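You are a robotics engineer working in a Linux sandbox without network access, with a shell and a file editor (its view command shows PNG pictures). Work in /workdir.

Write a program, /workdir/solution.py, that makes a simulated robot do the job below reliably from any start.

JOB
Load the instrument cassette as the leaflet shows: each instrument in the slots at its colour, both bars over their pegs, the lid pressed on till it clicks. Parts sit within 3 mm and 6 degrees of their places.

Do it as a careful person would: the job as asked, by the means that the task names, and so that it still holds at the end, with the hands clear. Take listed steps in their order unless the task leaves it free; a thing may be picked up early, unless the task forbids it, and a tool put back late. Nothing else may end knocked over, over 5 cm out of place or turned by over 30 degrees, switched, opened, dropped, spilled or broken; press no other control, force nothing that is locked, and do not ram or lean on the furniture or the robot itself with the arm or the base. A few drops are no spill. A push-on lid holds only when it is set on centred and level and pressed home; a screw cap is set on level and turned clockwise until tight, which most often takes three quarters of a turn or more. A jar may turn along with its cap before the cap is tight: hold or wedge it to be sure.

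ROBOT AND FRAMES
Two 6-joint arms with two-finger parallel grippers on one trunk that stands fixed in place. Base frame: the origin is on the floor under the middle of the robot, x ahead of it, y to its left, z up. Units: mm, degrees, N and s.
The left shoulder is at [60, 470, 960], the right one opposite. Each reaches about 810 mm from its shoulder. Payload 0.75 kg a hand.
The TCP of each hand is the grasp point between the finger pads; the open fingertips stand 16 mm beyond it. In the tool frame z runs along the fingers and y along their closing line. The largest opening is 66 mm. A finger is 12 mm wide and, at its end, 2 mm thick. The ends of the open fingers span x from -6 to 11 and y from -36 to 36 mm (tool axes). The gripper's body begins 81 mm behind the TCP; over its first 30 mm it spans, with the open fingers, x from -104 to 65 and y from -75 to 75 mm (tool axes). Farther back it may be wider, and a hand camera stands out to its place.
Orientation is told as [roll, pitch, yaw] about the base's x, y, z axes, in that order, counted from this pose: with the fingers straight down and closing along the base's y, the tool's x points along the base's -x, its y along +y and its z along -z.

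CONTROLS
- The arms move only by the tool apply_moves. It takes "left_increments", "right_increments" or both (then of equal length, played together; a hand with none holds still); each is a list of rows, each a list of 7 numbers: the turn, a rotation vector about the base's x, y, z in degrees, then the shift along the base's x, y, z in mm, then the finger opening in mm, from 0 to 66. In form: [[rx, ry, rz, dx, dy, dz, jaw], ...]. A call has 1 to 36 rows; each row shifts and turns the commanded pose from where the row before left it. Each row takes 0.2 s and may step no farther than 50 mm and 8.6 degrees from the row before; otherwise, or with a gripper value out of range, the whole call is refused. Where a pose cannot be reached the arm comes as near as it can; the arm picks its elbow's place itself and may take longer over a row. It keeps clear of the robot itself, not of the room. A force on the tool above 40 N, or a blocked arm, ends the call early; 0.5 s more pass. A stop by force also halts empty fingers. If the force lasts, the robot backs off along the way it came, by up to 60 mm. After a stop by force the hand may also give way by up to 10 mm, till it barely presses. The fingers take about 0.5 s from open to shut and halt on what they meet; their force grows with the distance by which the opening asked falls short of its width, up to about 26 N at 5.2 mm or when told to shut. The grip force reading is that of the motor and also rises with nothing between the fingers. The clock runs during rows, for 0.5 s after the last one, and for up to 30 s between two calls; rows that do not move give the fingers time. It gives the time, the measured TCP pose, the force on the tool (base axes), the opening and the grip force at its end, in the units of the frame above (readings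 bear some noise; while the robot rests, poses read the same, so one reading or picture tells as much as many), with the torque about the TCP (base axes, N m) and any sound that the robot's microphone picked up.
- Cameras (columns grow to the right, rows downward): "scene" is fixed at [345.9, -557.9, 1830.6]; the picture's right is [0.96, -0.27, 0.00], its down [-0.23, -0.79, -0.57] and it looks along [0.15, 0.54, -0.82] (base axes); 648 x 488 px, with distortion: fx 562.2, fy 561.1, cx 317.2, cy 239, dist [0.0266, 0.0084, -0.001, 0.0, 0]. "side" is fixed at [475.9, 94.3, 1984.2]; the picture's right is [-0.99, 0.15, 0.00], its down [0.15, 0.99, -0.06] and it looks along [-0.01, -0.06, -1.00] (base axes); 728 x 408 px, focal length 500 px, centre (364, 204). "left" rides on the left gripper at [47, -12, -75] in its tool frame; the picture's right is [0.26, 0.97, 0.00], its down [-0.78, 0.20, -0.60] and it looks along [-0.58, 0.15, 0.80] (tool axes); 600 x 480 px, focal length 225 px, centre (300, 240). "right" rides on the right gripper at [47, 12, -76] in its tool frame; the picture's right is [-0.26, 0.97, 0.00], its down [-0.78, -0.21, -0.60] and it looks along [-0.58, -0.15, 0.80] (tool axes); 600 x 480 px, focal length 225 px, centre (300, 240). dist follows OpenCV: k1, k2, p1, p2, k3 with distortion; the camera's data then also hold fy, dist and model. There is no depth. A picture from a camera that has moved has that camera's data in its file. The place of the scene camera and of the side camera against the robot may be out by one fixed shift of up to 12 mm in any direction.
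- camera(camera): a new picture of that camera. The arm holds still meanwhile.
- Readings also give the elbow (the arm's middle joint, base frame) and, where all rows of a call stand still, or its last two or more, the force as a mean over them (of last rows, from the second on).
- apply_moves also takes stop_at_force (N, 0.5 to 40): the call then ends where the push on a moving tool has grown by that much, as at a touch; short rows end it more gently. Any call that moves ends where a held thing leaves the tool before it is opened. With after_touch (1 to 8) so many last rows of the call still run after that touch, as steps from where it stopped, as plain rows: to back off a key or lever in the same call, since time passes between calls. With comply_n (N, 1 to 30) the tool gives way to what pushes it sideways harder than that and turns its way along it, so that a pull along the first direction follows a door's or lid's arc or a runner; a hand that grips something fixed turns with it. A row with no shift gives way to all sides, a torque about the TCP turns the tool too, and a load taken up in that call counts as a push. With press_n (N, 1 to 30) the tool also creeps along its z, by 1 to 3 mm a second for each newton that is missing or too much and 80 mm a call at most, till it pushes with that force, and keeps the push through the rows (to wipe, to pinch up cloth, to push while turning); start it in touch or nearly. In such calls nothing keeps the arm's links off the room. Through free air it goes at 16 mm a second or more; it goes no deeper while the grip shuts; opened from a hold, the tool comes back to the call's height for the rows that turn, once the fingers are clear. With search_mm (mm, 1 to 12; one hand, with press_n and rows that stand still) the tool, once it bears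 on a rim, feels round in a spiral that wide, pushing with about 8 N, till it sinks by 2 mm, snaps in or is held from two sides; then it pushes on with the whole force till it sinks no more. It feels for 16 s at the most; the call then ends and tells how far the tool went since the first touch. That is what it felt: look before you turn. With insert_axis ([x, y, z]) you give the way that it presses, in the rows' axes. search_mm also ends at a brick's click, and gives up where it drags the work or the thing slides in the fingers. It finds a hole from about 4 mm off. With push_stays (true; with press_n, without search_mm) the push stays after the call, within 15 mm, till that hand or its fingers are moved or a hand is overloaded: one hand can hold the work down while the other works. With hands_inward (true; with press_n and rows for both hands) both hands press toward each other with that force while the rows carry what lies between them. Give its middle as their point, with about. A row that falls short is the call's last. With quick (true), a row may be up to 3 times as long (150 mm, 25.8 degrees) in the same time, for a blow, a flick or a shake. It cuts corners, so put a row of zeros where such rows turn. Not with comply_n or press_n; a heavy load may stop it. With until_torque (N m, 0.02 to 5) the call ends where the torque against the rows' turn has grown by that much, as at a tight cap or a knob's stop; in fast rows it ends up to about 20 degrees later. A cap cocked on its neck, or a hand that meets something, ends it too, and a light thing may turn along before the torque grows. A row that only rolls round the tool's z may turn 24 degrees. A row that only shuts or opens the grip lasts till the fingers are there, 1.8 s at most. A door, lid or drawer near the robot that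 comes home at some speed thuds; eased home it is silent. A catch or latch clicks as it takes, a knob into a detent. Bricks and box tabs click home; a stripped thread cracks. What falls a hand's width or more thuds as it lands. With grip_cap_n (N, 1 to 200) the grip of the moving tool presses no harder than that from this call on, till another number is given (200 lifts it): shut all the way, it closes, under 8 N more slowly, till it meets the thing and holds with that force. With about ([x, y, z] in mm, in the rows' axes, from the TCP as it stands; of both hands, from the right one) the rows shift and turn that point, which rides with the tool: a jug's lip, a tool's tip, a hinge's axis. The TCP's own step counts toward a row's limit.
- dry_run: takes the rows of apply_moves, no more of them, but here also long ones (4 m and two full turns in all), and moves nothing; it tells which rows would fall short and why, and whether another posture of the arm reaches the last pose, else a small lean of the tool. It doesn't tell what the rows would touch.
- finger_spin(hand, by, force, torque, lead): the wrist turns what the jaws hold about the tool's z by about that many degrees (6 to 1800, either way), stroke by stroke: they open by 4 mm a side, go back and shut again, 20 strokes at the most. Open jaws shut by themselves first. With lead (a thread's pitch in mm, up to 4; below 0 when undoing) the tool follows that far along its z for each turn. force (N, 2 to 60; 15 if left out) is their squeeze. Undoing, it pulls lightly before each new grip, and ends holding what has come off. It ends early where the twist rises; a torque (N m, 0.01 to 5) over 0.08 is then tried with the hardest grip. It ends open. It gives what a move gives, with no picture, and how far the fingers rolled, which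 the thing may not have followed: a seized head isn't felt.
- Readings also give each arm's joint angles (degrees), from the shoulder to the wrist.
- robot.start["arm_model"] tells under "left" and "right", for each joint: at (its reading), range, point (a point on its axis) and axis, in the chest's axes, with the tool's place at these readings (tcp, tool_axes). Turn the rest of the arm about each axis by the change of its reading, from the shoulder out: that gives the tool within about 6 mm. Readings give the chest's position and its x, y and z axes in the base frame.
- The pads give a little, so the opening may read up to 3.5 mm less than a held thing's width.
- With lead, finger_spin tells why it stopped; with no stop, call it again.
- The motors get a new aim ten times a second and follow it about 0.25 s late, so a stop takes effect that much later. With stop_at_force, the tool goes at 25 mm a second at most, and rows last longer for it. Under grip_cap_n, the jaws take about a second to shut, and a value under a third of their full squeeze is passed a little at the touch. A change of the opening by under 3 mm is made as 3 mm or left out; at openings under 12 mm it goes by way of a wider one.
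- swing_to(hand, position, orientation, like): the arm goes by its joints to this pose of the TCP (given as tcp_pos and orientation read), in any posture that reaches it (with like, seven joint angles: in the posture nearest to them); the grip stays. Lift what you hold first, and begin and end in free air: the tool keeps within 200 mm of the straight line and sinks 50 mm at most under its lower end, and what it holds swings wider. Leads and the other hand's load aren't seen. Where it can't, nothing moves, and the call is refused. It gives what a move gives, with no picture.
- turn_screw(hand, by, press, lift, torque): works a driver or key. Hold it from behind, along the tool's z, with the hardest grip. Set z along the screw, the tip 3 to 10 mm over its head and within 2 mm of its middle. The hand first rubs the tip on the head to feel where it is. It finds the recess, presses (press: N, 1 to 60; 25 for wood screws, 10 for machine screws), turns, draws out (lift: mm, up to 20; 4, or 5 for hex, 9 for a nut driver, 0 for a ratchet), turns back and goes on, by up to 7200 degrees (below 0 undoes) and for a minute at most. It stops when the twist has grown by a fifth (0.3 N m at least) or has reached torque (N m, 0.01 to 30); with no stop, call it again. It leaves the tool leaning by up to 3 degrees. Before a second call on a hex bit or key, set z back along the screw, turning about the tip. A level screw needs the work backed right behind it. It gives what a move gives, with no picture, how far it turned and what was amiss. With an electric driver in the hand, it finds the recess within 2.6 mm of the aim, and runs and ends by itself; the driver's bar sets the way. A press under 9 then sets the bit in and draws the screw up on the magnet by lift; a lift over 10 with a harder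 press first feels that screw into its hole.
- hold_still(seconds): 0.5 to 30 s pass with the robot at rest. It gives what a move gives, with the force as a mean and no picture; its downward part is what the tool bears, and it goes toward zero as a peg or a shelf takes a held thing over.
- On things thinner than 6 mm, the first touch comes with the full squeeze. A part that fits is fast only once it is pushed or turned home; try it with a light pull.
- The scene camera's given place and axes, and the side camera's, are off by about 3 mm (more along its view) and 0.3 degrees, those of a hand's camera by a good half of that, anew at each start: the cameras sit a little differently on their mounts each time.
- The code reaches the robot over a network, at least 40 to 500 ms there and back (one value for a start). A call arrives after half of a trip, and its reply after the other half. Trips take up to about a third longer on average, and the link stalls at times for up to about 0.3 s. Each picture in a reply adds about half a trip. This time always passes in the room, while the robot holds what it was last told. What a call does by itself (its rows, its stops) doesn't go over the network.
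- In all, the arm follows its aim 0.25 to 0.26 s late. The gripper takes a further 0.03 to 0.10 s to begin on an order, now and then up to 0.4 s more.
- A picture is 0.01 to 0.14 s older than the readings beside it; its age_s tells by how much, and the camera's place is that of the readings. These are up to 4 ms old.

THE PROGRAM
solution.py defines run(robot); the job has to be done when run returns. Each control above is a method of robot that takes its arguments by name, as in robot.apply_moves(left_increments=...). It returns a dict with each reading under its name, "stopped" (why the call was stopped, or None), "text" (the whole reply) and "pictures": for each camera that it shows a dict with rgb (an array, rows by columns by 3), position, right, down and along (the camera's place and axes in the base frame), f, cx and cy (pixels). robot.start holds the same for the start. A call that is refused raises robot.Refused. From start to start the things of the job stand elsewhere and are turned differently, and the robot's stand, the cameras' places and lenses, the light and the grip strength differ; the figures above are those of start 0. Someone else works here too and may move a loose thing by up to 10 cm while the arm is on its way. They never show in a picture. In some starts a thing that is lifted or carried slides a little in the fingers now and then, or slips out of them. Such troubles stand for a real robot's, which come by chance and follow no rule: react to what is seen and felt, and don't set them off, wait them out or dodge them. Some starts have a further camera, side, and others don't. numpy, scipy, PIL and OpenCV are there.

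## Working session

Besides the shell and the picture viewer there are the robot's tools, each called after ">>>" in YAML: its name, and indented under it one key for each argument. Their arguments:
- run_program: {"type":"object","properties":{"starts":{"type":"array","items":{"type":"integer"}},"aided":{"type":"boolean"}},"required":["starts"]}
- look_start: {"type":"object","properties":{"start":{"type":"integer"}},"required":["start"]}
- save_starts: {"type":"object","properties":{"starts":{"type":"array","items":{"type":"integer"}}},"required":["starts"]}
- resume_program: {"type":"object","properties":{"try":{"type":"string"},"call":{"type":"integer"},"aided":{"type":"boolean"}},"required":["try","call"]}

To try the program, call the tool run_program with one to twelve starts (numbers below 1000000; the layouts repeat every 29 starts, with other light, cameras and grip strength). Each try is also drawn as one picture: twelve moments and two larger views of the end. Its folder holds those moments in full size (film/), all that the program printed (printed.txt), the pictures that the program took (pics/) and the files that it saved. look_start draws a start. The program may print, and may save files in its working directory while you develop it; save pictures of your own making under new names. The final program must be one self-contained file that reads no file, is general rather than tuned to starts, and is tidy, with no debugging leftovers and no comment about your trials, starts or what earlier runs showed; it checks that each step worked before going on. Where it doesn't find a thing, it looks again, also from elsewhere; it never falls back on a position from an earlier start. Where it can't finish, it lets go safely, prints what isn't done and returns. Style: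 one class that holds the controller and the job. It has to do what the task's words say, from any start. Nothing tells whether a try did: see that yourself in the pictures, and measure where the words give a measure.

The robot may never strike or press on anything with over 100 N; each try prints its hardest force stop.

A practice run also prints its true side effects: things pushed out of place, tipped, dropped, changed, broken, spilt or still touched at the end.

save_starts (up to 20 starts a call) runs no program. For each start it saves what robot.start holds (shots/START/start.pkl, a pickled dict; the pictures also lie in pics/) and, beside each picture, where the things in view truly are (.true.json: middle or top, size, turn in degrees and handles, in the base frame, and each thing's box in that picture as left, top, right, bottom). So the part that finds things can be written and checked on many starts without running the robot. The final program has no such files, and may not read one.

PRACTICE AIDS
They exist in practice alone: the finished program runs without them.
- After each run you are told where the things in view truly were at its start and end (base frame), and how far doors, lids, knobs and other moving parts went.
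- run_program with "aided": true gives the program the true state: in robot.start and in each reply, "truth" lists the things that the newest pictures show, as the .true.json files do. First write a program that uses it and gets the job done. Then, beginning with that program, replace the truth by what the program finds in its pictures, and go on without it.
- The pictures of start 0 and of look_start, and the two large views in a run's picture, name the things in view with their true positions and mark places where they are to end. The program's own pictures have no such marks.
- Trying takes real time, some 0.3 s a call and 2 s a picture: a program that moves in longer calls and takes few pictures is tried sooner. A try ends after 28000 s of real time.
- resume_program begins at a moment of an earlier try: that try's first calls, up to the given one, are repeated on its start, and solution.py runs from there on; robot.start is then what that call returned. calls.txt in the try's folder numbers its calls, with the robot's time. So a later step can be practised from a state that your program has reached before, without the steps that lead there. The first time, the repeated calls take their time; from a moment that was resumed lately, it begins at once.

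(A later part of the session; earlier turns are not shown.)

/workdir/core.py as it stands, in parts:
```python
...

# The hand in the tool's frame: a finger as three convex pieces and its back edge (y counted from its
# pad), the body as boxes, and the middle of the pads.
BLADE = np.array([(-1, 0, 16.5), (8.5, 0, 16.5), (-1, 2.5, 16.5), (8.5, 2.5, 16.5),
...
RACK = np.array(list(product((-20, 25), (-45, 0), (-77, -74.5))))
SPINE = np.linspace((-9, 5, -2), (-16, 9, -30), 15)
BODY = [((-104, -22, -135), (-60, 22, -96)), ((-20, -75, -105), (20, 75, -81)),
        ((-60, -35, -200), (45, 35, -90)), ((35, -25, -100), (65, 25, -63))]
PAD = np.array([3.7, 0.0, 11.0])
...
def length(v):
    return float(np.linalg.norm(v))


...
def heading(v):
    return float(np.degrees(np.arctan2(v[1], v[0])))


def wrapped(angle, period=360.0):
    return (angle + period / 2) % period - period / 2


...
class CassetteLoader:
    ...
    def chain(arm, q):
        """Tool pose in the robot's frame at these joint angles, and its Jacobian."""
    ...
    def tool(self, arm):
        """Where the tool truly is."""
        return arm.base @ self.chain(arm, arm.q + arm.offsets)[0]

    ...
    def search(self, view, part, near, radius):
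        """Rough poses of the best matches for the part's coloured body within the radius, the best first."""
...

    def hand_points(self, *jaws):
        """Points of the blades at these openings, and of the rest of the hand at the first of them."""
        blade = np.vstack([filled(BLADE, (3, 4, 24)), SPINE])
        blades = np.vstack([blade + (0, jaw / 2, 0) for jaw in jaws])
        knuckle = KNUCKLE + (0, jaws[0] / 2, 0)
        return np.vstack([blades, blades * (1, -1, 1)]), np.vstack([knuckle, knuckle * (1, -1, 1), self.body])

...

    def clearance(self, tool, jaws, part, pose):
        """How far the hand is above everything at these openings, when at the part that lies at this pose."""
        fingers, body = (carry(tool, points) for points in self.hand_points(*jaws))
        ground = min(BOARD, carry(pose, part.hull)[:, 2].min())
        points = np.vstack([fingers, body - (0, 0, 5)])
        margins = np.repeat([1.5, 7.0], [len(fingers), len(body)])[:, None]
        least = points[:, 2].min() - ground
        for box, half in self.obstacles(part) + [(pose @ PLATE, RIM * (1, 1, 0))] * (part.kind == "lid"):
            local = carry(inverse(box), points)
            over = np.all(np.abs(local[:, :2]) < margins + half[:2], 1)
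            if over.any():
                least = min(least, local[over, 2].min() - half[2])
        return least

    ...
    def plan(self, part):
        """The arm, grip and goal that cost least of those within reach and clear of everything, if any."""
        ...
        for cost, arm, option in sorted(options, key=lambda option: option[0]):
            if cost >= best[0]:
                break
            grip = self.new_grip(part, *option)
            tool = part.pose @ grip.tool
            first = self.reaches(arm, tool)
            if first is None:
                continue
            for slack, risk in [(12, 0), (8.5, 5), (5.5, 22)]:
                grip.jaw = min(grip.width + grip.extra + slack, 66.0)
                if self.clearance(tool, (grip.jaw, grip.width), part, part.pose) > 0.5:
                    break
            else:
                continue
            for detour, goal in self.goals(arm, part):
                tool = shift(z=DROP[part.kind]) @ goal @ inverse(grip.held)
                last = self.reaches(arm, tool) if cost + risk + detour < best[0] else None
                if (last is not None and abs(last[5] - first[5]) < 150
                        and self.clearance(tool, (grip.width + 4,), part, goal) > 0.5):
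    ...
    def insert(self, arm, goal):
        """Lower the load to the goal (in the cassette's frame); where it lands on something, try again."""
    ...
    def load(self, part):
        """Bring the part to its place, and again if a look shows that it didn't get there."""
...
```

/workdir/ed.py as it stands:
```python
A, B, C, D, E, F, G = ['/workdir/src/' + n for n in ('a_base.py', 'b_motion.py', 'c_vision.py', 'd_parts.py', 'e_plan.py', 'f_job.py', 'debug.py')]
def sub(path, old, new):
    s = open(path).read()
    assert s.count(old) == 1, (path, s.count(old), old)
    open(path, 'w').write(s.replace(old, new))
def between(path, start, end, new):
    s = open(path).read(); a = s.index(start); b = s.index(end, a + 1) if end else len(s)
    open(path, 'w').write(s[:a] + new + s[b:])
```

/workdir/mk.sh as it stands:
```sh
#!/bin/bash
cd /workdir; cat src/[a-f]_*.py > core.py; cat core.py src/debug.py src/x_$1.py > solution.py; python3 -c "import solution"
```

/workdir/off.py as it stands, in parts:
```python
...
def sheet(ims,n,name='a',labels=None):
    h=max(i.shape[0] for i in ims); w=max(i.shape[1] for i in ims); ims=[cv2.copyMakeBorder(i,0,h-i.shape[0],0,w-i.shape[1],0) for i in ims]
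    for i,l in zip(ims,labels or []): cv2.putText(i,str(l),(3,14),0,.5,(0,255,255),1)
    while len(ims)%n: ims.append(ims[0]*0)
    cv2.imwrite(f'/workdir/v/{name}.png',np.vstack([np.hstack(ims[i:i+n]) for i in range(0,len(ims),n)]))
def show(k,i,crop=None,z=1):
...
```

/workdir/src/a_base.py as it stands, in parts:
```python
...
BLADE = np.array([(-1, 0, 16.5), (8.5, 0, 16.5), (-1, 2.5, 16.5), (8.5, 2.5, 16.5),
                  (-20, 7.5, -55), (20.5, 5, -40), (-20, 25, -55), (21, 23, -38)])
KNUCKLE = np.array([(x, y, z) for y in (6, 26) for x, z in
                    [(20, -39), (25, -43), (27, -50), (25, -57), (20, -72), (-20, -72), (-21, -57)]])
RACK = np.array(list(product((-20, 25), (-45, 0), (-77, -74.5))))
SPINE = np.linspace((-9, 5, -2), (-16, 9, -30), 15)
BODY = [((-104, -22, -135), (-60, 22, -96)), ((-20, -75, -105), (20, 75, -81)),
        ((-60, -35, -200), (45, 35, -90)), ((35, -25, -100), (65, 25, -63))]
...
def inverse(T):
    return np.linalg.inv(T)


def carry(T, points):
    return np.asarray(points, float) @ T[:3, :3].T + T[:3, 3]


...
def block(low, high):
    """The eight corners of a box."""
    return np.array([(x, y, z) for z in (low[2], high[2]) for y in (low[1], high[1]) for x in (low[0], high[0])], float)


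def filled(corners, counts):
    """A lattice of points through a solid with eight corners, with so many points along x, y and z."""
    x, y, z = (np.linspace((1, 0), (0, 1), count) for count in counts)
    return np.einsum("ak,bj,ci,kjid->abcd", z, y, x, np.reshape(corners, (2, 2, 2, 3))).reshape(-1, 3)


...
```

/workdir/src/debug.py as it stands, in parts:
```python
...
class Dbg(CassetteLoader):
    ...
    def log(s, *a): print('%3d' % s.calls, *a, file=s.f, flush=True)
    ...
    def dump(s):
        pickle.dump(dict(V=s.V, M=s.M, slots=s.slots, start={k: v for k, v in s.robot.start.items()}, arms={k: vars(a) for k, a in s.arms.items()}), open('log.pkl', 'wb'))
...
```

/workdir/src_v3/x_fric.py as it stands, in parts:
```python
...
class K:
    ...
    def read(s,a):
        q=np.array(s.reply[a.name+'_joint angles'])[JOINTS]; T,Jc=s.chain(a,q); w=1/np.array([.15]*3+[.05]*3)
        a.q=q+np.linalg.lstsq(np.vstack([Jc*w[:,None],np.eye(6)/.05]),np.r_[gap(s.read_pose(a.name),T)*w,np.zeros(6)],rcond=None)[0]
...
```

```bash
cd /workdir && ls runs/035_start232 | head -30 | tr '\n' ' '; echo; python3 - <<'EOF'
import json,glob
for n in range(29):
    TT={t['name']:t for f in glob.glob(f'shots/{n}/pics/000_*.true.json') for t in json.load(open(f))['things']}
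    c=TT.get('instrument cassette',dict(yaw=-89)); l=TT['cassette lid']
    d=(l['yaw']-c['yaw']+180)%360-180
    if abs(d)>1: print(n, round(d), end=' | ')
EOF
echo; sed -n '/PLAN second bar/,/PLAN lid/p' runs/035_start232/log.txt | grep -v floor | cut -c1-190 | head -40
```

```text
calls.txt ck_115.pkl ck_144.pkl ck_169.pkl ck_201.pkl ck_232.pkl ck_306.pkl ck_41.pkl ck_70.pkl ck_94.pkl film film.png log.pkl log.txt pics printed.txt solution.py 
0 3 | 14 82 | 18 178 | 22 5 | 23 -94 | 
232 PLAN second bar left z [ 0.68  0.19 -0.71] y [ 0.28 -0.96 -0.  ] off -38.0 jaw 28.4 goal [-34.    0.   23.5   0.    0.  -90. ] 0.7
237    spot v50 second bar [145.1  -7.    7.8   0.   -0.  -90. ] ((333, 333, 340, 0.22, 1), array([0.08, 0.39]))
239    spot v51 second bar [145.2  -6.8   7.9  -0.   -0.  -89.9] ((336, 336, 340, 0.18, 1), array([0.02, 0.33]))
246    settle True 6 [-0.3  0.4 -5.2 -0.4  0.4 -5.2] -> [ 0.9 -0.2  1.1  0.9 -0.2  1.4] F [3.7, -0.4, -0.2]
249    lower 3.7 3 [ 4.5 -0.3  3.8  3.8 -0.4  3.5] F [-1.7, 2.5, 9.2]
251    settle False 2 [ 4.5 -0.3  3.8  3.8 -0.4  3.5] -> [1.1 1.1 3.  1.  1.1 2.9] F [0.5, -0.6, 1.6]
252    lower 2.9 1 [1.1 1.2 3.  1.  1.2 2.8] F [1.6, -0.6, 2.9]
256    settle True 4 [  0.6   1.5 -12.5   0.5   1.5 -12.2] -> [-0.2 -0.6 -1.4 -0.1 -0.6 -1.9] F [0.6, -0.6, -1.0]
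258    lower 4.1 2 [ 1.4 -0.8  4.5  1.3 -0.8  3.7] F [2.2, -0.8, 2.7]
259    settle True 1 [  0.9  -0.5 -11.    0.7  -0.5 -11.4] -> [ 0.4  0.6  0.3  0.3  0.6 -0. ] F [2.9, -0.9, -1.5]
261    lower 3.7 2 [1.9 0.5 3.9 1.7 0.5 3.4] F [1.1, -0.2, 1.9]
263    settle True 2 [1.9 0.5 3.9 1.7 0.5 3.4] -> [0.8 0.5 3.4 0.9 0.5 2.4] F [3.9, -1.6, 1.0]
264    lower 3.0 1 [0.6 0.7 3.4 0.7 0.7 2.5] F [2.3, -1.1, 0.4]
266    jaw 35.1 34.6 0.2
274   CASSETTE MOVED [-2.1 -0.   0.   0.   0.   1. ]
274    spot v52 second bar [148.   -8.9  10.    0.    0.  -91.4] ((276, 271, 321, -1.3, 1), array([ 1.78, -0.72]))
274 PLAN second bar left z [ 0.69  0.17 -0.7 ] y [ 0.14 -0.98 -0.1 ] off -50.0 jaw 24.6 goal [-34.   -0.   23.5   0.    0.  -90. ] 0.6
279   CASSETTE MOVED [-0.6 -0.1  0.   0.   0.   1. ]
279    spot v53 second bar [147.6  -9.4   7.9  -0.   -0.  -91.4] ((332, 332, 340, 0.2, 1), array([-0.08,  0.54]))
281    spot v54 second bar [147.4  -9.5   7.8   0.   -0.  -91.4] ((300, 294, 306, 0.15, 1), array([0.01, 0.02]))
284    settle True 2 [ -2.1   1.3 -11.7  -2.3   1.3 -11.5] -> [-0.7 -0.3  0.8 -0.5 -0.3  0.5] F [4.8, -2.3, -1.2]
285    lower 1.0 1 [-0.8 -0.8  1.2 -0.6 -0.8  0.7] F [-6.2, 2.1, 1.1]
285    settle True 0 [-0.8 -0.8  1.2 -0.6 -0.8  0.7] -> [-0.8 -0.8  1.2 -0.6 -0.8  0.7] F [-6.2, 2.1, 1.1]
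285    lower 1.0 0 [-0.8 -0.8  1.2 -0.6 -0.8  0.7] F [-6.2, 2.1, 1.1]
285    settle True 0 [-0.8 -0.8  1.2 -0.6 -0.8  0.7] -> [-0.8 -0.8  1.2 -0.6 -0.8  0.7] F [-6.2, 2.1, 1.1]
286    jaw 0 13.0 33.2
290    hand v55 True change [-0.32  1.1  -3.5  -0.    3.4   0.52] at [-31.4  -0.5  54.    0.5  -3.3 -89. ] w 13.0 ((203, 179, 206, -1.24, 0), array([ 0.1 ,  2.3 , -0.01, -2.49,  2.79]))
293    hand v56 True change [ 0.08 -0.04 -0.   -0.    0.   -0.05] at [-34.   -0.3  39.7   1.5   1.1 -90.2] w 13.0 ((211, 194, 214, -0.75, 0), array([ 0.09,  0.51, -0.  , -1.7 ,  0.25]))
295    settle True 2 [-0.5 -0.   3.2 -0.1 -0.1  2.3] -> [-0.4  0.2 -0.8 -0.4  0.2 -1.2] F [-0.6, -0.6, 0.6]
296    lower -0.7 1 [ 0.1  0.5 -0.1  0.3  0.5 -1.3] F [-2.4, -0.5, 2.1]
297    jaw 20.0 19.8 0.0
304   CASSETTE MOVED [-2.4  0.2  0.   0.   0.   0.9]
304    spot v57 second bar [-34.    0.2  22.5   0.   -0.  -90. ] ((340, 265, 340, -0.16, 1), array([1.13, 0.59]))
304 ok sec 0.2 -1.0 c232 p8
306    spot v58 first bar [ 34.8  -0.5  22.4  -0.    0.  -89.9] ((340, 279, 340, -0.08, 1), array([-0.2 ,  0.03]))
306    spot v58 second bar [-33.6   0.3  23.2   0.    0.  -90.1] ((340, 304, 340, -0.47, 1), array([ 3.07, -1.14]))
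306 PLAN lid right z [-0.5   0.   -0.87] y [ 0.  1. -0.] off 0.0 jaw 27.0 goal [ -10.5  -10.7   49.     0.     0.  -119.6] 0.6
```

```bash
cd /workdir && sed -n '/PLAN second bar/,/PLAN lid/p' runs/035_start235/log.txt | grep -v floor | cut -c1-190 | head -90
```

```text
240 PLAN second bar left z [ 0.65  0.29 -0.71] y [ 0.41 -0.91 -0.  ] off -50.0 jaw 26.1 goal [-34.    0.   23.5   0.    0.  -90. ] 3.8
245    spot v50 second bar [145.2  -6.9   7.4   0.   -0.  -90. ] ((340, 340, 340, 0.21, 1), array([0.05, 0.26]))
247    spot v51 second bar [144.9  -7.1   7.4  -0.   -0.  -90. ] ((339, 339, 340, 0.17, 1), array([-0.04,  0.34]))
253    settle True 5 [-2.3 -1.2 -1.8 -2.2 -1.2 -1.8] -> [ 0.3 -0.3 -0.   0.5 -0.3  0.1] F [-2.8, 1.7, 0.4]
255    lower 7.6 2 [ 3.9 -0.6  7.9  3.6 -0.6  7.4] F [-0.5, 1.8, 7.6]
256    settle True 1 [ 3.2 -0.4 -7.5  3.  -0.4 -7.8] -> [-0.3  0.2  0.6 -0.5  0.2  0.5] F [-0.7, -0.2, -2.0]
258    lower 8.1 2 [ 1.4 -0.5  8.5  0.9 -0.6  7.7] F [-4.1, 2.9, 8.8]
260    settle True 2 [ 0.8 -0.3 -6.9  0.3 -0.3 -7.4] -> [-0.3  0.1 -2.3 -0.3  0.1 -2.6] F [1.0, 0.0, -1.6]
263    lower 7.1 3 [ 3.2 -1.   7.7  2.7 -1.1  6.5] F [-4.1, 4.1, 9.1]
265    jaw 32.9 32.9 0.1
272    spot v52 second bar [145.7  -6.4   8.8   0.    0.  -90. ] ((275, 214, 340, -0.96, 1), array([ 0.99, -0.1 ]))
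272 PLAN second bar left z [ 0.51  0.34 -0.79] y [ 0.27 -0.94 -0.22] off -66.0 jaw 26.8 goal [-34.    0.   23.5   0.    0.  -90. ] 2.9
277    spot v53 second bar [145.7  -7.    7.6   0.    0.  -90.1] ((309, 308, 314, -0.07, 1), array([ 0.97, -0.06]))
279    spot v54 second bar [145.8  -7.    7.6   0.    0.  -90.2] ((245, 245, 245, -0.29, 0), array([ 1.65, -0.82]))
280    settle True 0 [-0.8  0.1 -0.6 -0.7  0.1 -0.7] -> [-0.8  0.1 -0.6 -0.7  0.1 -0.7] F [1.1, -0.6, 1.1]
282    lower 0.9 2 [2.1 4.1 1.1 2.  4.1 0.8] F [1.8, -0.3, 2.8]
284    settle False 2 [2.1 4.1 1.1 2.  4.1 0.8] -> [ 2.7  4.3 -1.3  2.4  4.3 -1.3] F [8.7, -2.0, -0.2]
284    lower -1.3 0 [ 2.7  4.3 -1.3  2.4  4.3 -1.3] F [8.7, -2.0, -0.2]
284    settle False 0 [ 2.7  4.3 -1.3  2.4  4.3 -1.3] -> [ 2.7  4.3 -1.3  2.4  4.3 -1.3] F [8.7, -2.0, -0.2]
288    settle True 4 [  2.1   4.5 -16.7   1.8   4.5 -16.4] -> [ 0.2 -0.6  1.6  0.1 -0.6  1.8] F [0.8, 0.7, 0.8]
290    lower -3.1 2 [ 3.6  3.6 -3.1  3.1  3.6 -3.1] F [0.1, 0.0, 3.4]
292    settle False 2 [ 3.6  3.6 -3.1  3.1  3.6 -3.1] -> [ 1.1  4.5 -3.3  1.2  4.5 -3. ] F [6.0, -0.4, -2.3]
292    lower -3.1 0 [ 1.1  4.5 -3.3  1.2  4.5 -3. ] F [6.0, -0.4, -2.3]
292    settle False 0 [ 1.1  4.5 -3.3  1.2  4.5 -3. ] -> [ 1.1  4.5 -3.3  1.2  4.5 -3. ] F [6.0, -0.4, -2.3]
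296    settle True 4 [  0.5   4.7 -18.7   0.6   4.7 -18.1] -> [0.1 0.  0.5 0.2 0.  1.1] F [-6.5, 3.9, -1.7]
299    lower -3.0 3 [ 3.   3.6 -3.2  2.6  3.6 -2.8] F [-5.9, 3.3, 1.4]
301    settle False 2 [ 3.   3.6 -3.2  2.6  3.6 -2.8] -> [1.  3.2 1.1 1.2 3.2 0.9] F [-4.1, 3.2, -1.6]
301    lower 1.0 0 [1.  3.2 1.1 1.2 3.2 0.9] F [-4.1, 3.2, -1.6]
301    settle False 0 [1.  3.2 1.1 1.2 3.2 0.9] -> [1.  3.2 1.1 1.2 3.2 0.9] F [-4.1, 3.2, -1.6]
303    jaw 33.7 33.7 0.1
311   CASSETTE MOVED [-1.8 -0.5  0.   0.   0.   1. ]
311    spot v55 second bar [147.3  -8.7   7.4  -0.   -0.  -91.3] ((282, 255, 340, -0.54, 1), array([0.58, 0.13]))
311 PLAN second bar left z [ 0.58  0.34 -0.74] y [ 0.27 -0.94 -0.22] off -66.0 jaw 30.4 goal [-34.   -0.   23.5   0.    0.  -90. ] 3.1
316    spot v56 second bar [147.3  -8.8   7.6   0.    0.  -91.3] ((340, 340, 340, -0.11, 1), array([ 1.28, -0.21]))
318    spot v57 second bar [147.2  -8.7   7.6   0.   -0.  -91.3] ((273, 268, 274, -0.09, 0), array([0.68, 1.28]))
319    settle True 0 [0.2 0.4 0.5 0.3 0.4 0.6] -> [0.2 0.4 0.5 0.3 0.4 0.6] F [1.5, -1.2, 1.7]
320    lower -2.8 1 [ 0.5  2.8 -2.8  0.5  2.8 -2.7] F [-3.0, 1.4, 0.8]
322    settle False 2 [ 0.5  2.8 -2.8  0.5  2.8 -2.7] -> [ 0.8  1.9 -1.2  0.7  1.9 -2.6] F [-0.9, 0.9, 0.4]
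322    lower -1.9 0 [ 0.8  1.9 -1.2  0.7  1.9 -2.6] F [-0.9, 0.9, 0.4]
322    settle True 0 [ 0.8  1.9 -1.2  0.7  1.9 -2.6] -> [ 0.8  1.9 -1.2  0.7  1.9 -2.6] F [-0.9, 0.9, 0.4]
323    jaw 0 13.2 32.8
327    hand v58 True change [3.06 1.66 0.   0.   0.   1.29] at [-32.9  -5.1  54.9   0.1   0.4 -88.4] w 13.2 ((160, 154, 164, -0.21, 0), array([ 2.68,  2.12, -0.  , -0.13, -0.68]))
330    hand v59 True change [ 0.03 -0.21  0.    0.    0.   -0.05] at [-33.6  -0.   38.5   1.7   0.5 -89.9] w 13.2 ((161, 146, 162, -0.24, 0), array([-0.31,  0.25, -0.  , -0.21, -0.97]))
330    settle True 0 [ 0.1  0.1  1.7 -0.2  0.1  1.7] -> [ 0.1  0.1  1.7 -0.2  0.1  1.7] F [-0.3, -0.9, 1.0]
332    lower 5.6 2 [ 0.9 -0.6  7.   0.7 -0.6  4.1] F [-3.8, 2.8, 10.3]
334    hand v60 True change [-0.14 -0.08  0.    0.    0.   -0.07] at [-33.3   2.   35.6   1.3   0.5 -90.2] w 13.2 ((164, 160, 164, -0.31, 0), array([-0.49,  0.38, -0.  , -0.45, -0.65]))
346    settle False 12 [ 0.1  2.1 -1.3  0.5  2.1 -1.1] -> [ 1.  -0.2  1.9  0.7 -0.2 -0.5] F [-0.1, 0.6, 1.3]
348    lower 8.9 2 [ 3.6 -1.4 11.5  3.1 -1.5  6.3] F [-6.7, 5.0, 13.4]
350    hand v61 True change [ 0.05 -0.72  0.   -0.    0.   -0.59] at [-31.    1.2  40.1   1.9   0.4 -90.2] w 13.1 ((162, 149, 163, -0.65, 0), array([-0.25, -0.26, -0.  , -1.75, -0.41]))
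352    settle True 2 [2.3 1.4 3.2 2.9 1.4 3.4] -> [-0.2  0.2 -1.   0.1  0.2 -1.5] F [-1.1, 0.9, 0.9]
354    lower 4.6 2 [ 0.3 -0.8  5.4  0.8 -0.8  3.8] F [-1.7, 5.0, 8.7]
356    hand v62 True change [-0.02 -0.   -0.   -0.    0.   -0.04] at [-32.1  -1.8  39.2   1.7   0.6 -90. ] w 13.1 ((162, 148, 163, -0.7, 0), array([-0.36,  0.45, -0.  , -1.79, -0.33]))
362    settle True 6 [ 1.5 -0.1  2.5  1.4 -0.1  2.2] -> [ 0.5  0.  -2.   0.3  0.  -1.6] F [-0.3, -0.1, 0.7]
364    lower 7.7 2 [ 3.5 -1.7  8.9  3.1 -1.7  6.5] F [-3.5, 4.2, 11.4]
366    hand v63 True change [-0.02 -0.66  0.   -0.    0.   -0.52] at [-33.3  -1.5  40.7   1.8   0.6 -90.6] w 13.1 ((162, 152, 163, -0.48, 0), array([-0.34, -0.21, -0.  , -1.28, -0.76]))
368    settle True 2 [-0.5 -2.8  4.   1.2 -2.8  3.7] -> [ 0.3  0.2 -1.2 -0.2  0.2  1.5] F [3.0, -1.1, -0.9]
370    lower 6.4 2 [2.4 0.4 6.4 0.5 0.3 6.4] F [-4.1, 3.5, 10.2]
372    hand v64 True change [-0.14 -0.28  0.    0.    0.   -0.22] at [-30.8   1.7  38.7   1.7   0.6 -89.6] w 13.1 ((163, 155, 165, -0.37, 0), array([-0.41,  0.17, -0.  , -0.9 , -0.92]))
380    settle True 8 [3.3 1.9 2.  2.2 1.9 1.8] -> [ 0.1 -0.4  0.5  0.2 -0.4 -1.5] F [0.9, -0.8, 0.9]
382    lower 5.8 2 [ 0.9 -0.6  7.4  0.  -0.7  4.3] F [-3.9, 5.2, 11.5]
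384    hand v65 True change [ 0.14  0.07  0.    0.   -0.    0.04] at [-31.3  -1.9  38.5   1.5   0.4 -89.5] w 13.1 ((165, 150, 164, -0.36, 0), array([-0.17,  0.51, -0.  , -0.93, -1.12]))
388    settle True 4 [3.  1.3 1.5 1.5 1.3 1.8] -> [0.1 0.  0.6 0.  0.  0.7] F [-2.6, 2.7, -0.7]
390    lower 7.8 2 [ 0.4 -1.4  9.1  1.  -1.4  6.5] F [-5.1, 7.5, 11.8]
392    hand v66 True change [-0.23 -0.25  0.    0.    0.   -0.07] at [-34.8   0.7  37.3   1.6   0.5 -90.2] w 13.1 ((165, 154, 165, -0.4, 0), array([-0.53,  0.18, -0.  , -0.81, -0.88]))
397    settle True 5 [-1.5 -2.2  0.5 -0.9 -2.2  0.6] -> [ 0.3 -0.3  0.2  0.2 -0.3  1.1] F [2.9, -1.7, -0.5]
400    lower 5.1 3 [ 2.4 -3.1  6.3  0.9 -3.1  3.9] F [-4.7, 2.6, 13.3]
402    hand v67 True change [0.07 0.15 0.   0.   0.   0.03] at [-31.6   1.8  38.1   1.5   0.4 -89.7] w 13.1 ((164, 159, 165, -0.44, 0), array([-0.28,  0.58, -0.  , -1.21, -0.54]))
414    settle False 12 [2.5 2.  1.2 1.5 2.  1.4] -> [-1.8  1.1 -1.7 -0.9  1.1 -1.3] F [-2.6, 2.1, -0.6]
416    lower 4.5 2 [-0.9 -0.8  5.4 -0.  -0.8  3.5] F [-1.5, 2.7, 6.4]
417    jaw 20.1 20.1 0.0
424    spot v68 second bar [-33.1  -0.5  22.7   0.   -0.  -90. ] ((340, 294, 340, -0.01, 1), array([0.67, 0.56]))
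424 ok sec 1.1 -0.8 c240 p19
426    spot v69 first bar [ 34.5   0.2  22.6  -0.   -0.  -90.3] ((340, 292, 340, -0.09, 1), array([-0.02,  0.33]))
426    spot v69 second bar [-33.   -0.7  23.1   0.   -0.  -90. ] ((340, 302, 340, -0.25, 1), array([2.42, 0.35]))
426 PLAN lid right z [-0.71  0.   -0.71] y [ 0.  1. -0.] off 0.0 jaw 27.0 goal [ -0.   0.  44.   0.   0. -90.] 0.1
```

```bash
cd /workdir && cat > u27.py <<'EOF'
from off import *
def report(run,call,vi):
    k=load(run); a=k.left; d=k.L['V'][vi]
    m=[m for m in k.L['M'] if m[0]<call][-1]
    base=d['tools']['left']@inverse(k.chain(a,d['q']+a.offsets)[0])
    T=inverse(d['cassette'])@base@k.chain(a,m[8]+a.offsets)[0]
    print(run,call,'tcp',T[:3,3],'q',m[8])
    j=d['width']-8
    for name,P in [('tip',BLADE[:4]),('blade',BLADE[4:]),('kn',KNUCKLE),('rack',RACK)]:
        for s in (1,-1):
            W=carry(T,(P+(0,j/2,0))*(1,s,1)); print('  ',name,s,W[W[:,2].argmin()])
    for lo,hi in BODY:
        W=carry(T,block(lo,hi)); o=W[:,2].argsort()[:2]; print('   body',W[o].ravel())
    # wrist and elbow
    ims.append(show(k,vi))
ims=[]
report('035_start232',258,51); report('035_start235',258,51)
sheet(ims,2)
EOF
python3 u27.py
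```

```text
035_start232 258 tcp [143.61  40.54  18.16] q [ 24.84  52.78  41.84  37.58  57.82 122.83]
   tip 1 [132.85  25.73   6.16]
   tip -1 [162.79  34.48   5.81]
   blade 1 [107.89  85.83  42.14]
   blade -1 [166.63 103.    41.45]
   kn 1 [108.73  88.3   42.79]
   kn -1 [166.99 105.33  42.11]
   rack 1 [154.48 114.09  55.07]
   rack -1 [138.84 109.51  55.25]
   body [125.01 182.3    9.56  82.77 169.96  10.05]
   body [195.78 131.03  59.08  51.81  88.96  60.76]
   body [147.55 152.59  36.95  80.36 132.96  37.73]
   body [162.42  68.04  86.79 114.43  54.01  87.34]
035_start235 258 tcp [141.68  51.86  23.68] q [ 23.74  51.24  43.62  40.21  57.86 118.51]
   tip 1 [132.33  35.16  11.55]
   tip -1 [158.21  47.1   11.57]
   blade 1 [84.72 84.6  47.17]
   blade -1 [137.84 109.1   47.22]
   kn 1 [82.91 86.13 47.82]
   kn -1 [135.58 110.41  47.87]
   rack 1 [101.5  107.87  60.65]
   rack -1 [84.25 99.92 60.64]
   body [ 62.56 170.92  14.74 102.52 189.35  14.78]
   body [ 43.23  86.18  65.09 179.44 148.99  65.22]
   body [ 65.28 133.93  42.41 128.84 163.25  42.47]
   body [109.97  60.79  92.48 155.38  81.73  92.52]
```

View /workdir/v/a.png

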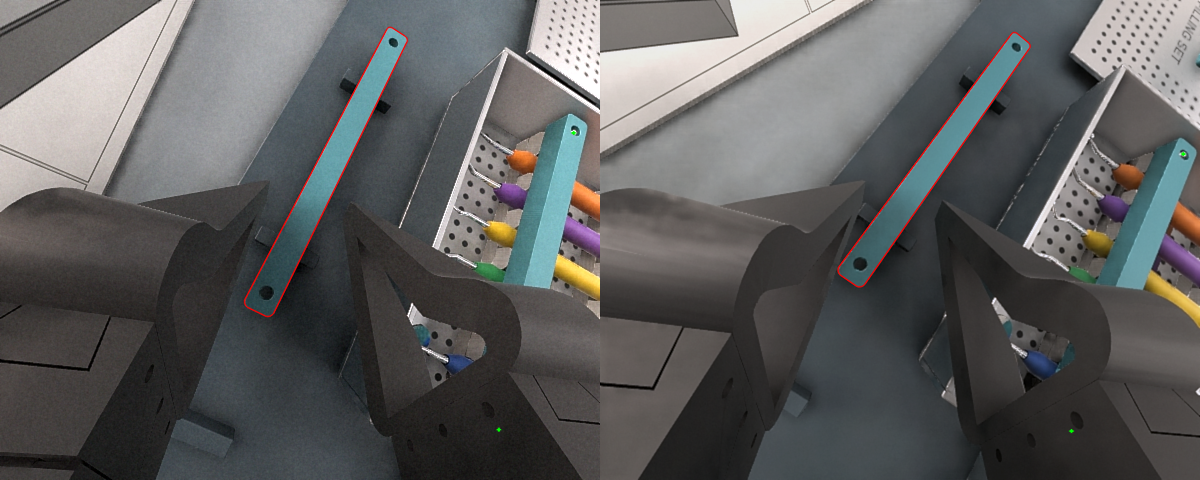

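```bash
cd /workdir && cat > u28.py <<'EOF'
from off import *
import re,os
out=[]
for r in sorted(glob.glob('runs/0[23][0-9]_*')):
    run=r[5:]
    if run[:3] not in ('024','029','030','031','033','035'): continue
    try: k=load(run)
    except Exception as e: continue
    L=open(r+'/log.txt').read().split('\n'); state=None
    for l in L:
        m=re.match(r'\s*(\d+) PLAN (\w+) (\w+) (\w+)?.*off (\S+) jaw (\S+)',l)
        if m: state=dict(part=m[2],arm='left' if ' left ' in l else 'right',off=float(m[5]),jaw=float(m[6]),phase='pick',n=0); continue
        if not state: continue
        m=re.match(r'\s*(\d+)\s+jaw 0 (\S+)',l)
        if m: state['jaw']=float(m[2]); state['phase']='put'; state['n']=0
        m=re.match(r'\s*(\d+)\s+lower (\S+) (\d+) \[(.*?)\] F \[(.*)\]',l)
        if m and int(m[3])>0:
            call=int(m[1]); a=k.arms[state['arm']]
            d=[d for d in k.L['V'] if d['call']<=call and d['name']==a.name][-1]
            M=[x for x in k.L['M'] if x[0]<call and x[1]==a.name][-1]
            base=d['tools'][a.name]@inverse(k.chain(a,d['q']+a.offsets)[0])
            T=inverse(d['cassette'])@base@k.chain(a,M[8]+a.offsets)[0]
            out.append(dict(state,run=run,call=call,T=T,left=float(m[2]),err=np.array(m[4].split(),float),F=np.array(eval(m[5])))); state['n']+=1
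pickle.dump(out,open('low.pkl','wb')); print(len(out))
EOF
time python3 u28.py
cat > u29.py <<'EOF'
from off import *
O=pickle.load(open('low.pkl','rb'))
t=np.linspace(-1,1,200)[:,None]
rim=np.vstack([t*(0,95,0)+(93,0,32.5), t*(93,0,0)+(0,95,32.5), t*(93,0,0)+(0,-95,32.5)])
for o in O:
    if o['part']=='second' and o['phase']=='pick':
        P=carry(inverse(o['T']),rim); P[:,1]=np.abs(P[:,1])-o['jaw']/2
        # distance to model blade
        B=np.vstack([filled(BLADE,(8,12,70)),SPINE]); dist,i=cKDTree(B).query(P); j=dist.argmin()
        if dist[j]<16: print(o['run'][:3],o['run'][9:],int(o['run'][9:])%29,o['arm'][0],'n',o['n'],'off',o['off'],'left',o['left'],'dx',o['err'][:2],'Fz',o['F'][2],'d %.1f'%dist[j],P[j].round(0))
EOF
python3 u29.py
```

```text
1491
024 116 0 l n 0 off -50.0 left 1.0 dx [-2.1  0.4] Fz 2.2 d 2.5 [-19.  26. -49.]
024 118 2 l n 0 off 0.0 left -3.6 dx [-1.3  1.7] Fz -0.2 d 5.4 [-21.  30. -52.]
024 119 3 l n 0 off -66.0 left 0.0 dx [1.8 2.3] Fz 2.1 d 2.9 [ -9.  24. -42.]
024 123 7 l n 0 off -50.0 left 6.6 dx [-0.6  0.8] Fz 8.2 d 11.0 [-20.  32. -43.]
024 123 7 l n 0 off -25.0 left 4.7 dx [-1.1  1.4] Fz 5.3 d 5.0 [-21.  27. -47.]
024 123 7 l n 0 off -25.0 left -2.9 dx [-2.5  1.6] Fz 0.1 d 2.1 [-19.  27. -56.]
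024 125 9 r n 0 off 25.0 left -0.9 dx [-0.8 -1.3] Fz 1.1 d 9.9 [-19.  35. -54.]
024 126 10 l n 0 off -66.0 left -2.7 dx [-0.3  1.9] Fz 0.3 d 4.1 [ -4.  26. -42.]
024 127 11 l n 0 off -25.0 left 0.3 dx [-1.2 -0.2] Fz 2.4 d 5.3 [-20.  27. -46.]
024 132 16 r n 0 off 25.0 left -4.7 dx [0.8 0.7] Fz -0.4 d 12.9 [-13.  38. -53.]
024 134 18 l n 0 off 20.0 left -2.5 dx [-0.8  2.4] Fz -0.4 d 13.3 [-22.  35. -43.]
024 135 19 l n 0 off 0.0 left -0.9 dx [-1.2  0.8] Fz 2.3 d 4.2 [-21.  27. -49.]
029 148 3 l n 0 off -66.0 left 0.8 dx [ 0.5 -1. ] Fz 0.8 d 6.6 [ -5.  29. -43.]
029 152 7 l n 0 off -25.0 left 0.7 dx [0.2 0.3] Fz 1.8 d 2.4 [-21.  27. -53.]
029 158 13 r n 0 off 38.0 left -1.1 dx [-0.1 -0.2] Fz 0.4 d 6.7 [ -3.  31. -47.]
029 162 17 l n 0 off -66.0 left -1.9 dx [-2.3 -0. ] Fz 1.2 d 0.1 [ -2.  21. -43.]
029 165 20 r n 0 off 25.0 left 0.6 dx [1.1 0.4] Fz -0.3 d 4.2 [-22.  28. -52.]
029 166 21 l n 0 off 0.0 left -0.8 dx [-0.2 -3. ] Fz 0.6 d 4.6 [-21.  27. -49.]
029 167 22 l n 0 off -25.0 left -1.7 dx [0.5 1.8] Fz 0.1 d 4.9 [-21.  28. -50.]
029 168 23 l n 0 off -78.0 left -0.6 dx [0.7 2.7] Fz 1.2 d 0.8 [ -2.  22. -39.]
029 170 25 l n 0 off -25.0 left -0.7 dx [ 0.4 -1. ] Fz 0.6 d 9.4 [ -7.  34. -51.]
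029 171 26 r n 0 off 38.0 left -2.2 dx [2.7 0.5] Fz 0.1 d 13.8 [-10.  38. -47.]
029 171 26 r n 0 off 25.0 left -3.2 dx [-2.1 -1.3] Fz 0.1 d 4.3 [-21.  27. -49.]
029 172 27 l n 0 off 20.0 left -2.6 dx [0.7 0.9] Fz -0.3 d 13.5 [-22.  36. -46.]
029 173 28 l n 0 off 20.0 left -1.6 dx [ 0.9 -1.3] Fz -0.7 d 10.1 [ -7.  34. -51.]
030 174 0 l n 0 off -50.0 left 0.7 dx [-1.  -0.6] Fz 2.9 d 3.7 [-20.  27. -49.]
030 176 2 l n 0 off 20.0 left -1.6 dx [-0.1 -0.2] Fz 0.8 d 8.4 [ -7.  33. -52.]
030 182 8 l n 0 off 20.0 left -0.2 dx [-2.2  0.1] Fz -0.6 d 9.0 [-20.  34. -55.]
030 183 9 r n 0 off 38.0 left -1.9 dx [-0.2 -1.1] Fz 0.4 d 11.2 [ -9.  35. -46.]
030 184 10 l n 0 off -66.0 left 2.0 dx [ 1.9 -1.6] Fz 3.4 d 5.5 [ -9.  28. -43.]
030 185 11 l n 0 off -25.0 left 0.3 dx [0.1 1.1] Fz 0.0 d 5.2 [-21.  27. -47.]
030 186 12 l n 0 off 0.0 left -2.7 dx [-0.3  0.8] Fz 0.0 d 2.1 [-20.  27. -55.]
030 188 14 l n 0 off 20.0 left -1.4 dx [-0.9 -1.5] Fz 0.1 d 15.9 [-25.  39. -49.]
030 190 16 r n 0 off 25.0 left 0.3 dx [0.6 1.2] Fz -1.3 d 10.9 [-19.  36. -55.]
030 193 19 l n 0 off 20.0 left -1.5 dx [ 0.9 -1.3] Fz 4.3 d 9.4 [ -2.  33. -49.]
030 197 23 l n 0 off -78.0 left 1.0 dx [1.1 3. ] Fz 2.3 d 2.1 [ -3.  22. -38.]
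030 197 23 l n 1 off -78.0 left 1.6 dx [3.9 1.7] Fz 0.6 d 0.7 [ -7.  22. -41.]
030 197 23 l n 2 off -78.0 left -1.8 dx [1.2 1.3] Fz -0.2 d 0.5 [ -2.  21. -40.]
030 198 24 r n 0 off 66.0 left 2.3 dx [0.2 1.3] Fz 4.2 d 1.9 [  9.  23. -37.]
030 198 24 r n 1 off 66.0 left 2.9 dx [0.2 1.9] Fz 1.5 d 2.2 [  8.  24. -37.]
030 198 24 r n 2 off 66.0 left 0.4 dx [-0.8 -1.2] Fz 1.5 d 0.5 [  9.  22. -38.]
031 204 1 l n 0 off 20.0 left -1.7 dx [-1.1  0.3] Fz -0.5 d 15.7 [-24.  38. -46.]
031 207 4 l n 0 off 20.0 left -1.7 dx [-0.6  1.1] Fz 0.8 d 13.0 [-22.  35. -46.]
031 208 5 l n 0 off 20.0 left -1.2 dx [0.2 1.1] Fz -0.5 d 15.7 [-20.  36. -38.]
031 213 10 l n 0 off -66.0 left -1.2 dx [-1.5  0.1] Fz 0.9 d 2.4 [ -7.  24. -42.]
031 220 17 r n 0 off 66.0 left 0.1 dx [-0. -1.] Fz 0.5 d 2.7 [  8.  24. -35.]
031 222 19 l n 0 off 20.0 left -1.7 dx [ 0.3 -0.7] Fz 1.3 d 8.4 [  3.  32. -45.]
031 226 23 l n 0 off -78.0 left -4.0 dx [1.9 6.6] Fz 9.3 d 1.1 [  3.  23. -40.]
031 226 23 l n 1 off -78.0 left -1.0 dx [2.7 1.6] Fz 1.9 d 0.6 [ -2.  22. -41.]
031 226 23 l n 0 off 20.0 left 0.4 dx [1.2 2.8] Fz 1.3 d 10.4 [12.  9. 24.]
033 203 0 l n 0 off -38.0 left 14.2 dx [ 2.9 -1.9] Fz 12.7 d 15.9 [-23.  34. -36.]
033 203 0 l n 1 off -38.0 left -0.8 dx [0.9 0.6] Fz 0.7 d 6.0 [-22.  29. -50.]
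033 203 0 l n 0 off -25.0 left 10.6 dx [3.4 2. ] Fz 12.2 d 6.5 [-24.  28. -50.]
033 203 0 l n 1 off -25.0 left 12.8 dx [3.9 2.2] Fz 16.3 d 6.4 [-24.  28. -49.]
033 203 0 l n 2 off -25.0 left 13.2 dx [ 2.9 -0.1] Fz 12.4 d 6.4 [-24.  28. -50.]
033 205 2 l n 0 off 20.0 left -0.8 dx [0.8 0.4] Fz -0.5 d 8.7 [-19.  34. -56.]
033 210 7 l n 0 off -25.0 left -1.7 dx [-0.9 -0.8] Fz 1.0 d 6.4 [ -2.  31. -48.]
033 212 9 r n 0 off 25.0 left -2.4 dx [-1.1  0. ] Fz -1.2 d 8.9 [-18.  34. -55.]
033 216 13 r n 0 off 38.0 left -2.0 dx [-1.1  0.9] Fz 1.0 d 5.3 [ -3.  29. -47.]
033 219 16 r n 0 off 25.0 left 0.2 dx [ 1.9 -0.1] Fz 0.6 d 12.3 [-19.  37. -55.]
033 223 20 r n 0 off 25.0 left -3.0 dx [-1.3  1. ] Fz 1.3 d 7.0 [-14.  32. -53.]
033 227 24 r n 0 off 66.0 left -1.7 dx [-0.6 -2.8] Fz 1.1 d 1.7 [ -5.  21. -35.]
033 228 25 l n 0 off -25.0 left -0.1 dx [ 1.2 -0.7] Fz 1.5 d 9.8 [ -7.  34. -51.]
033 229 26 r n 0 off 38.0 left 0.3 dx [-0.1  1.3] Fz 1.0 d 12.7 [-11.  36. -45.]
033 230 27 l n 0 off 20.0 left -5.5 dx [-2.1  1.2] Fz -0.4 d 10.9 [-23.  34. -49.]
033 231 28 l n 0 off 20.0 left -2.3 dx [-1.1 -0.2] Fz 1.8 d 8.1 [ -2.  32. -48.]
035 232 0 l n 0 off -38.0 left 3.7 dx [ 4.5 -0.3] Fz 9.2 d 6.2 [-22.  27. -45.]
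035 232 0 l n 1 off -38.0 left 2.9 dx [1.1 1.2] Fz 2.9 d 5.7 [-21.  25. -43.]
035 232 0 l n 2 off -38.0 left 4.1 dx [ 1.4 -0.8] Fz 2.7 d 6.1 [-21.  25. -42.]
035 232 0 l n 3 off -38.0 left 3.7 dx [1.9 0.5] Fz 1.9 d 6.4 [-22.  26. -42.]
035 232 0 l n 4 off -38.0 left 3.0 dx [0.6 0.7] Fz 0.4 d 5.3 [-21.  25. -43.]
035 232 0 l n 0 off -50.0 left 1.0 dx [-0.8 -0.8] Fz 1.1 d 8.2 [-19.  33. -53.]
035 235 3 l n 0 off -50.0 left 7.6 dx [ 3.9 -0.6] Fz 7.6 d 7.0 [-21.  24. -37.]
035 235 3 l n 1 off -50.0 left 8.1 dx [ 1.4 -0.5] Fz 8.8 d 6.8 [-20.  23. -34.]
035 235 3 l n 2 off -50.0 left 7.1 dx [ 3.2 -1. ] Fz 9.1 d 6.7 [-21.  23. -37.]
035 235 3 l n 0 off -66.0 left 0.9 dx [2.1 4.1] Fz 2.8 d 4.1 [-15.  24. -41.]
035 235 3 l n 1 off -66.0 left -3.1 dx [3.6 3.6] Fz 3.4 d 2.8 [-14.  25. -44.]
035 235 3 l n 2 off -66.0 left -3.0 dx [3.  3.6] Fz 1.4 d 2.8 [-13.  25. -44.]
035 235 3 l n 0 off -66.0 left -2.8 dx [0.5 2.8] Fz 0.8 d 1.6 [ -8.  24. -45.]
035 239 7 l n 0 off -38.0 left -0.9 dx [-0.3  1.1] Fz 0.5 d 4.0 [-21.  27. -50.]
035 240 8 l n 0 off 20.0 left -0.3 dx [-0.7 -0.3] Fz -0.3 d 10.3 [-20.  35. -55.]
035 241 9 r n 0 off 25.0 left -3.9 dx [-2.2  2.2] Fz 0.4 d 8.3 [-14.  33. -53.]
035 242 10 l n 0 off -66.0 left -1.5 dx [-0.5  0.1] Fz 0.8 d 2.8 [ -6.  25. -43.]
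035 243 11 l n 0 off -25.0 left 0.2 dx [-1.  -0.9] Fz 2.9 d 5.1 [-21.  27. -48.]
035 245 13 r n 0 off 38.0 left 0.3 dx [-1.  -1.3] Fz 0.4 d 7.0 [ -8.  31. -46.]
035 246 14 l n 0 off 20.0 left 0.2 dx [-1.4  0.9] Fz 0.8 d 12.1 [-21.  34. -44.]
035 248 16 r n 0 off 25.0 left -2.8 dx [ 0.1 -0.4] Fz 0.4 d 11.3 [-18.  36. -55.]
035 255 23 l n 0 off -78.0 left -3.3 dx [0.1 1.9] Fz 2.4 d 0.5 [ -2.  21. -43.]
035 255 23 l n 0 off 20.0 left -1.5 dx [-1.3  0.3] Fz 1.4 d 14.6 [16. 13. 23.]
035 261 0 l n 0 off -25.0 left 3.8 dx [ 5.7 -1.5] Fz 5.5 d 6.2 [-21.  26. -44.]
035 261 0 l n 1 off -25.0 left 4.5 dx [3.1 1.1] Fz 7.7 d 5.4 [-20.  25. -41.]
035 261 0 l n 2 off -25.0 left 2.9 dx [2.8 1.4] Fz 3.3 d 3.6 [-19.  24. -42.]
035 261 0 l n 3 off -25.0 left 2.9 dx [1.  2.2] Fz 5.2 d 3.2 [-19.  23. -42.]
035 261 0 l n 4 off -25.0 left 3.7 dx [ 1.5 -1.5] Fz 6.7 d 3.5 [-19.  24. -43.]
real	0m3.053s
user	0m1.714s
sys	0m1.144s
```

```bash
cd /workdir && cp -r src src_v4 && cat > /tmp/e.py <<'EOF'
import sys; sys.path.insert(0,'/workdir')
from ed import *
sub(A, '''SPINE = np.linspace((-9, 5, -2), (-16, 9, -30), 15)
''', '''SPINE = np.linspace((-9, 5, -2), (-16, 9, -30), 15)
HEEL = np.vstack([np.linspace((x, 17.3 - x / 7, -28), (x, 23.3 - x / 7, -46), 7) for x in range(-23, -4, 3)])
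''')
sub(A, '''a finger as three convex pieces and its back edge (y counted from its
# pad), the body''', '''a finger as three convex pieces, its back edge and its heel (y counted
# from its pad), the body''')
sub(E, "SPINE])", "SPINE, HEEL])")
EOF
python3 /tmp/e.py && ./mk.sh job && cat > u30.py <<'EOF'
from off import *
import core,re,os,time
H=core.HEEL
def desc(k,p):
    t=time.time(); a,g,goal=k.plan(p)
    if a is None: return 'NONE'
    z=g.tool[:3,2]; y=g.tool[:3,1]
    return '%s l%.0f r%.0f s%.0f o%.0f j%.0f%s %.0fs'%(a.name[0],np.degrees(np.arccos(-z[2])),np.degrees(np.arcsin(y[2])),wrapped(heading(y),90),g.offset,g.jaw-g.width-g.extra,'' if length((goal-p.home)[:2,3])<1 else ' STAGE',time.time()-t)
R=sorted([r for r in glob.glob('runs/03[0135]_*')],key=lambda r:int(r[14:])%29)
for r in R[int(sys.argv[1])::2]:
    k=load(r[5:]); c=re.search(r'(\d+) PLAN second',open(r+'/log.txt').read())[1]
    ck=pickle.load(open(f'{r}/ck_{c}.pkl','rb')); ck.pop('body'); vars(k).update(ck); p=k.parts[7]; p.missed=[]
    core.HEEL=H[:0]; d0=desc(k,p); core.HEEL=H; d1=desc(k,p)
    if d0[:-3]!=d1[:-3] or 'o20' not in d1: print('%2d'%(int(r[14:])%29),r[14:],d0,'->',d1 if d0[:-3]!=d1[:-3] else '=',flush=True)
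EOF
python3 u30.py 0 > /tmp/a.txt & python3 u30.py 1 > /tmp/b.txt; wait; sort -n /tmp/a.txt /tmp/b.txt
```

```text
 0 174 l l45 r-6 s8 o-50 j12 1s -> =
 0 203 l l41 r-6 s16 o-25 j12 1s -> l l45 r-6 s8 o-50 j12 1s
 0 232 l l45 r-0 s16 o-38 j12 1s -> l l41 r-6 s8 o-66 j12 1s
 0 261 l l41 r-6 s16 o-25 j12 1s -> l l45 r-6 s8 o-50 j12 1s
 2 176 l l45 r-0 s8 o0 j12 0s -> =
 2 205 l l36 r-6 s8 o0 j12 0s -> =
 3 235 l l45 r-0 s24 o-50 j9 4s -> l l46 r-13 s8 o-78 j12 STAGE 5s
 7 210 l l46 r-13 s-0 o-25 j12 0s -> =
 9 183 r l45 r6 s0 o-38 j12 0s -> =
 9 241 r l45 r6 s0 o-25 j12 0s -> =
10 213 l l43 r-13 s8 o-66 j12 1s -> =
11 243 l l41 r-6 s8 o-25 j12 0s -> =
12 186 l l45 r-6 s8 o0 j12 0s -> l l45 r-0 s8 o-25 j12 0s
13 216 r l46 r13 s0 o-38 j12 0s -> =
16 190 r l45 r6 s0 o-25 j12 0s -> =
17 220 l l43 r-13 s16 o-78 j12 STAGE 4s -> =
19 222 l l41 r-6 s8 o0 j12 0s -> =
20 223 r l41 r6 s-8 o-38 j12 0s -> =
23 197 l l46 r-13 s24 o-78 j6 STAGE 2s -> NONE
24 227 r l43 r13 s-24 o-66 j6 4s -> NONE
25 228 l l38 r-13 s8 o-25 j12 0s -> l l46 r-13 s-0 o-25 j8 1sTraceback (most recent call last):
  File "/workdir/u30.py", line 11, in <module>
    k=load(r[5:]); c=re.search(r'(\d+) PLAN second',open(r+'/log.txt').read())[1]
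                     ~~~~~~~~~~~~~~~~~~~~~~~~~~~~~~~~~~~~~~~~~~~~~~~~~~~~~~~~~^^^
TypeError: 'NoneType' object is not subscriptable
```

```bash
cd /workdir && cat > /tmp/e.py <<'EOF'
import sys; sys.path.insert(0,'/workdir')
from ed import *
sub(E, '''    def hand_points(self, *jaws):
''', '''    def hand_points(self, *jaws, heel=True):
''')
sub(E, "SPINE, HEEL])", "SPINE] + [HEEL] * heel)")
sub(E, "def clearance(self, tool, jaws, part, pose):", "def clearance(self, tool, jaws, part, pose, heel=True):")
sub(E, "self.hand_points(*jaws))", "self.hand_points(*jaws, heel=heel))")
sub(F, '''            for slack, risk in [(12, 0), (8.5, 5), (5.5, 22)]:
''', '''            for slack, heel, risk in [(12, True, 0), (8.5, True, 5), (5.5, True, 22), (5.5, False, 50)]:
''')
sub(F, "part, part.pose) > 0.5:", "part, part.pose, heel) > 0.5:")
sub('/workdir/u30.py', "r'(\\d+) PLAN second',open(r+'/log.txt').read())[1]", "r'(\\d+) PLAN second',open(r+'/log.txt').read())\n    if not c: continue\n    c=c[1]")
EOF
python3 /tmp/e.py && ./mk.sh job; python3 u30.py 0 > /tmp/a.txt & python3 u30.py 1 > /tmp/b.txt; wait; sort -n /tmp/a.txt /tmp/b.txt
```

```text
 0 174 l l45 r-6 s8 o-50 j12 1s -> =
 0 203 l l41 r-6 s16 o-25 j12 1s -> l l45 r-6 s8 o-50 j12 1s
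 0 232 l l45 r-0 s16 o-38 j12 1s -> l l41 r-6 s8 o-66 j12 1s
 0 261 l l41 r-6 s16 o-25 j12 1s -> l l45 r-6 s8 o-50 j12 1s
 2 176 l l45 r-0 s8 o0 j12 0s -> =
 2 205 l l36 r-6 s8 o0 j12 0s -> =
 3 235 l l45 r-0 s24 o-50 j9 4s -> l l46 r-13 s8 o-78 j12 STAGE 6s
 7 210 l l46 r-13 s-0 o-25 j12 0s -> =
 7 239 l l41 r-6 s8 o-38 j12 0s -> =
 9 183 r l45 r6 s0 o-38 j12 0s -> =
 9 212 r l45 r6 s0 o-25 j12 0s -> =
 9 241 r l45 r6 s0 o-25 j12 0s -> =
10 184 l l43 r-13 s8 o-66 j12 2s -> =
10 213 l l43 r-13 s8 o-66 j12 2s -> =
10 242 l l43 r-13 s8 o-66 j12 2s -> =
11 185 l l41 r-6 s8 o-25 j12 0s -> =
11 243 l l41 r-6 s8 o-25 j12 0s -> =
12 186 l l45 r-6 s8 o0 j12 0s -> l l45 r-0 s8 o-25 j12 0s
13 216 r l46 r13 s0 o-38 j12 0s -> =
13 245 r l46 r13 s0 o-38 j12 1s -> =
16 190 r l45 r6 s0 o-25 j12 0s -> =
16 219 r l45 r6 s0 o-25 j12 0s -> =
16 248 r l45 r6 s0 o-25 j12 0s -> =
17 220 l l43 r-13 s16 o-78 j12 STAGE 5s -> =
19 193 l l41 r-6 s8 o0 j12 0s -> =
19 222 l l41 r-6 s8 o0 j12 0s -> =
20 223 r l41 r6 s-8 o-38 j12 1s -> =
23 197 l l46 r-13 s24 o-78 j6 STAGE 2s -> =
23 226 l l46 r-13 s24 o-78 j6 STAGE 2s -> =
23 255 l l46 r-13 s24 o-78 j6 STAGE 2s -> =
24 198 r l43 r13 s-24 o-66 j6 4s -> =
24 227 r l43 r13 s-24 o-66 j6 4s -> =
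25 228 l l38 r-13 s8 o-25 j12 0s -> l l46 r-13 s-0 o-25 j8 1s
26 229 r l45 r6 s0 o-38 j12 0s -> =
28 231 l l45 r-0 s8 o0 j12 0s -> =
```

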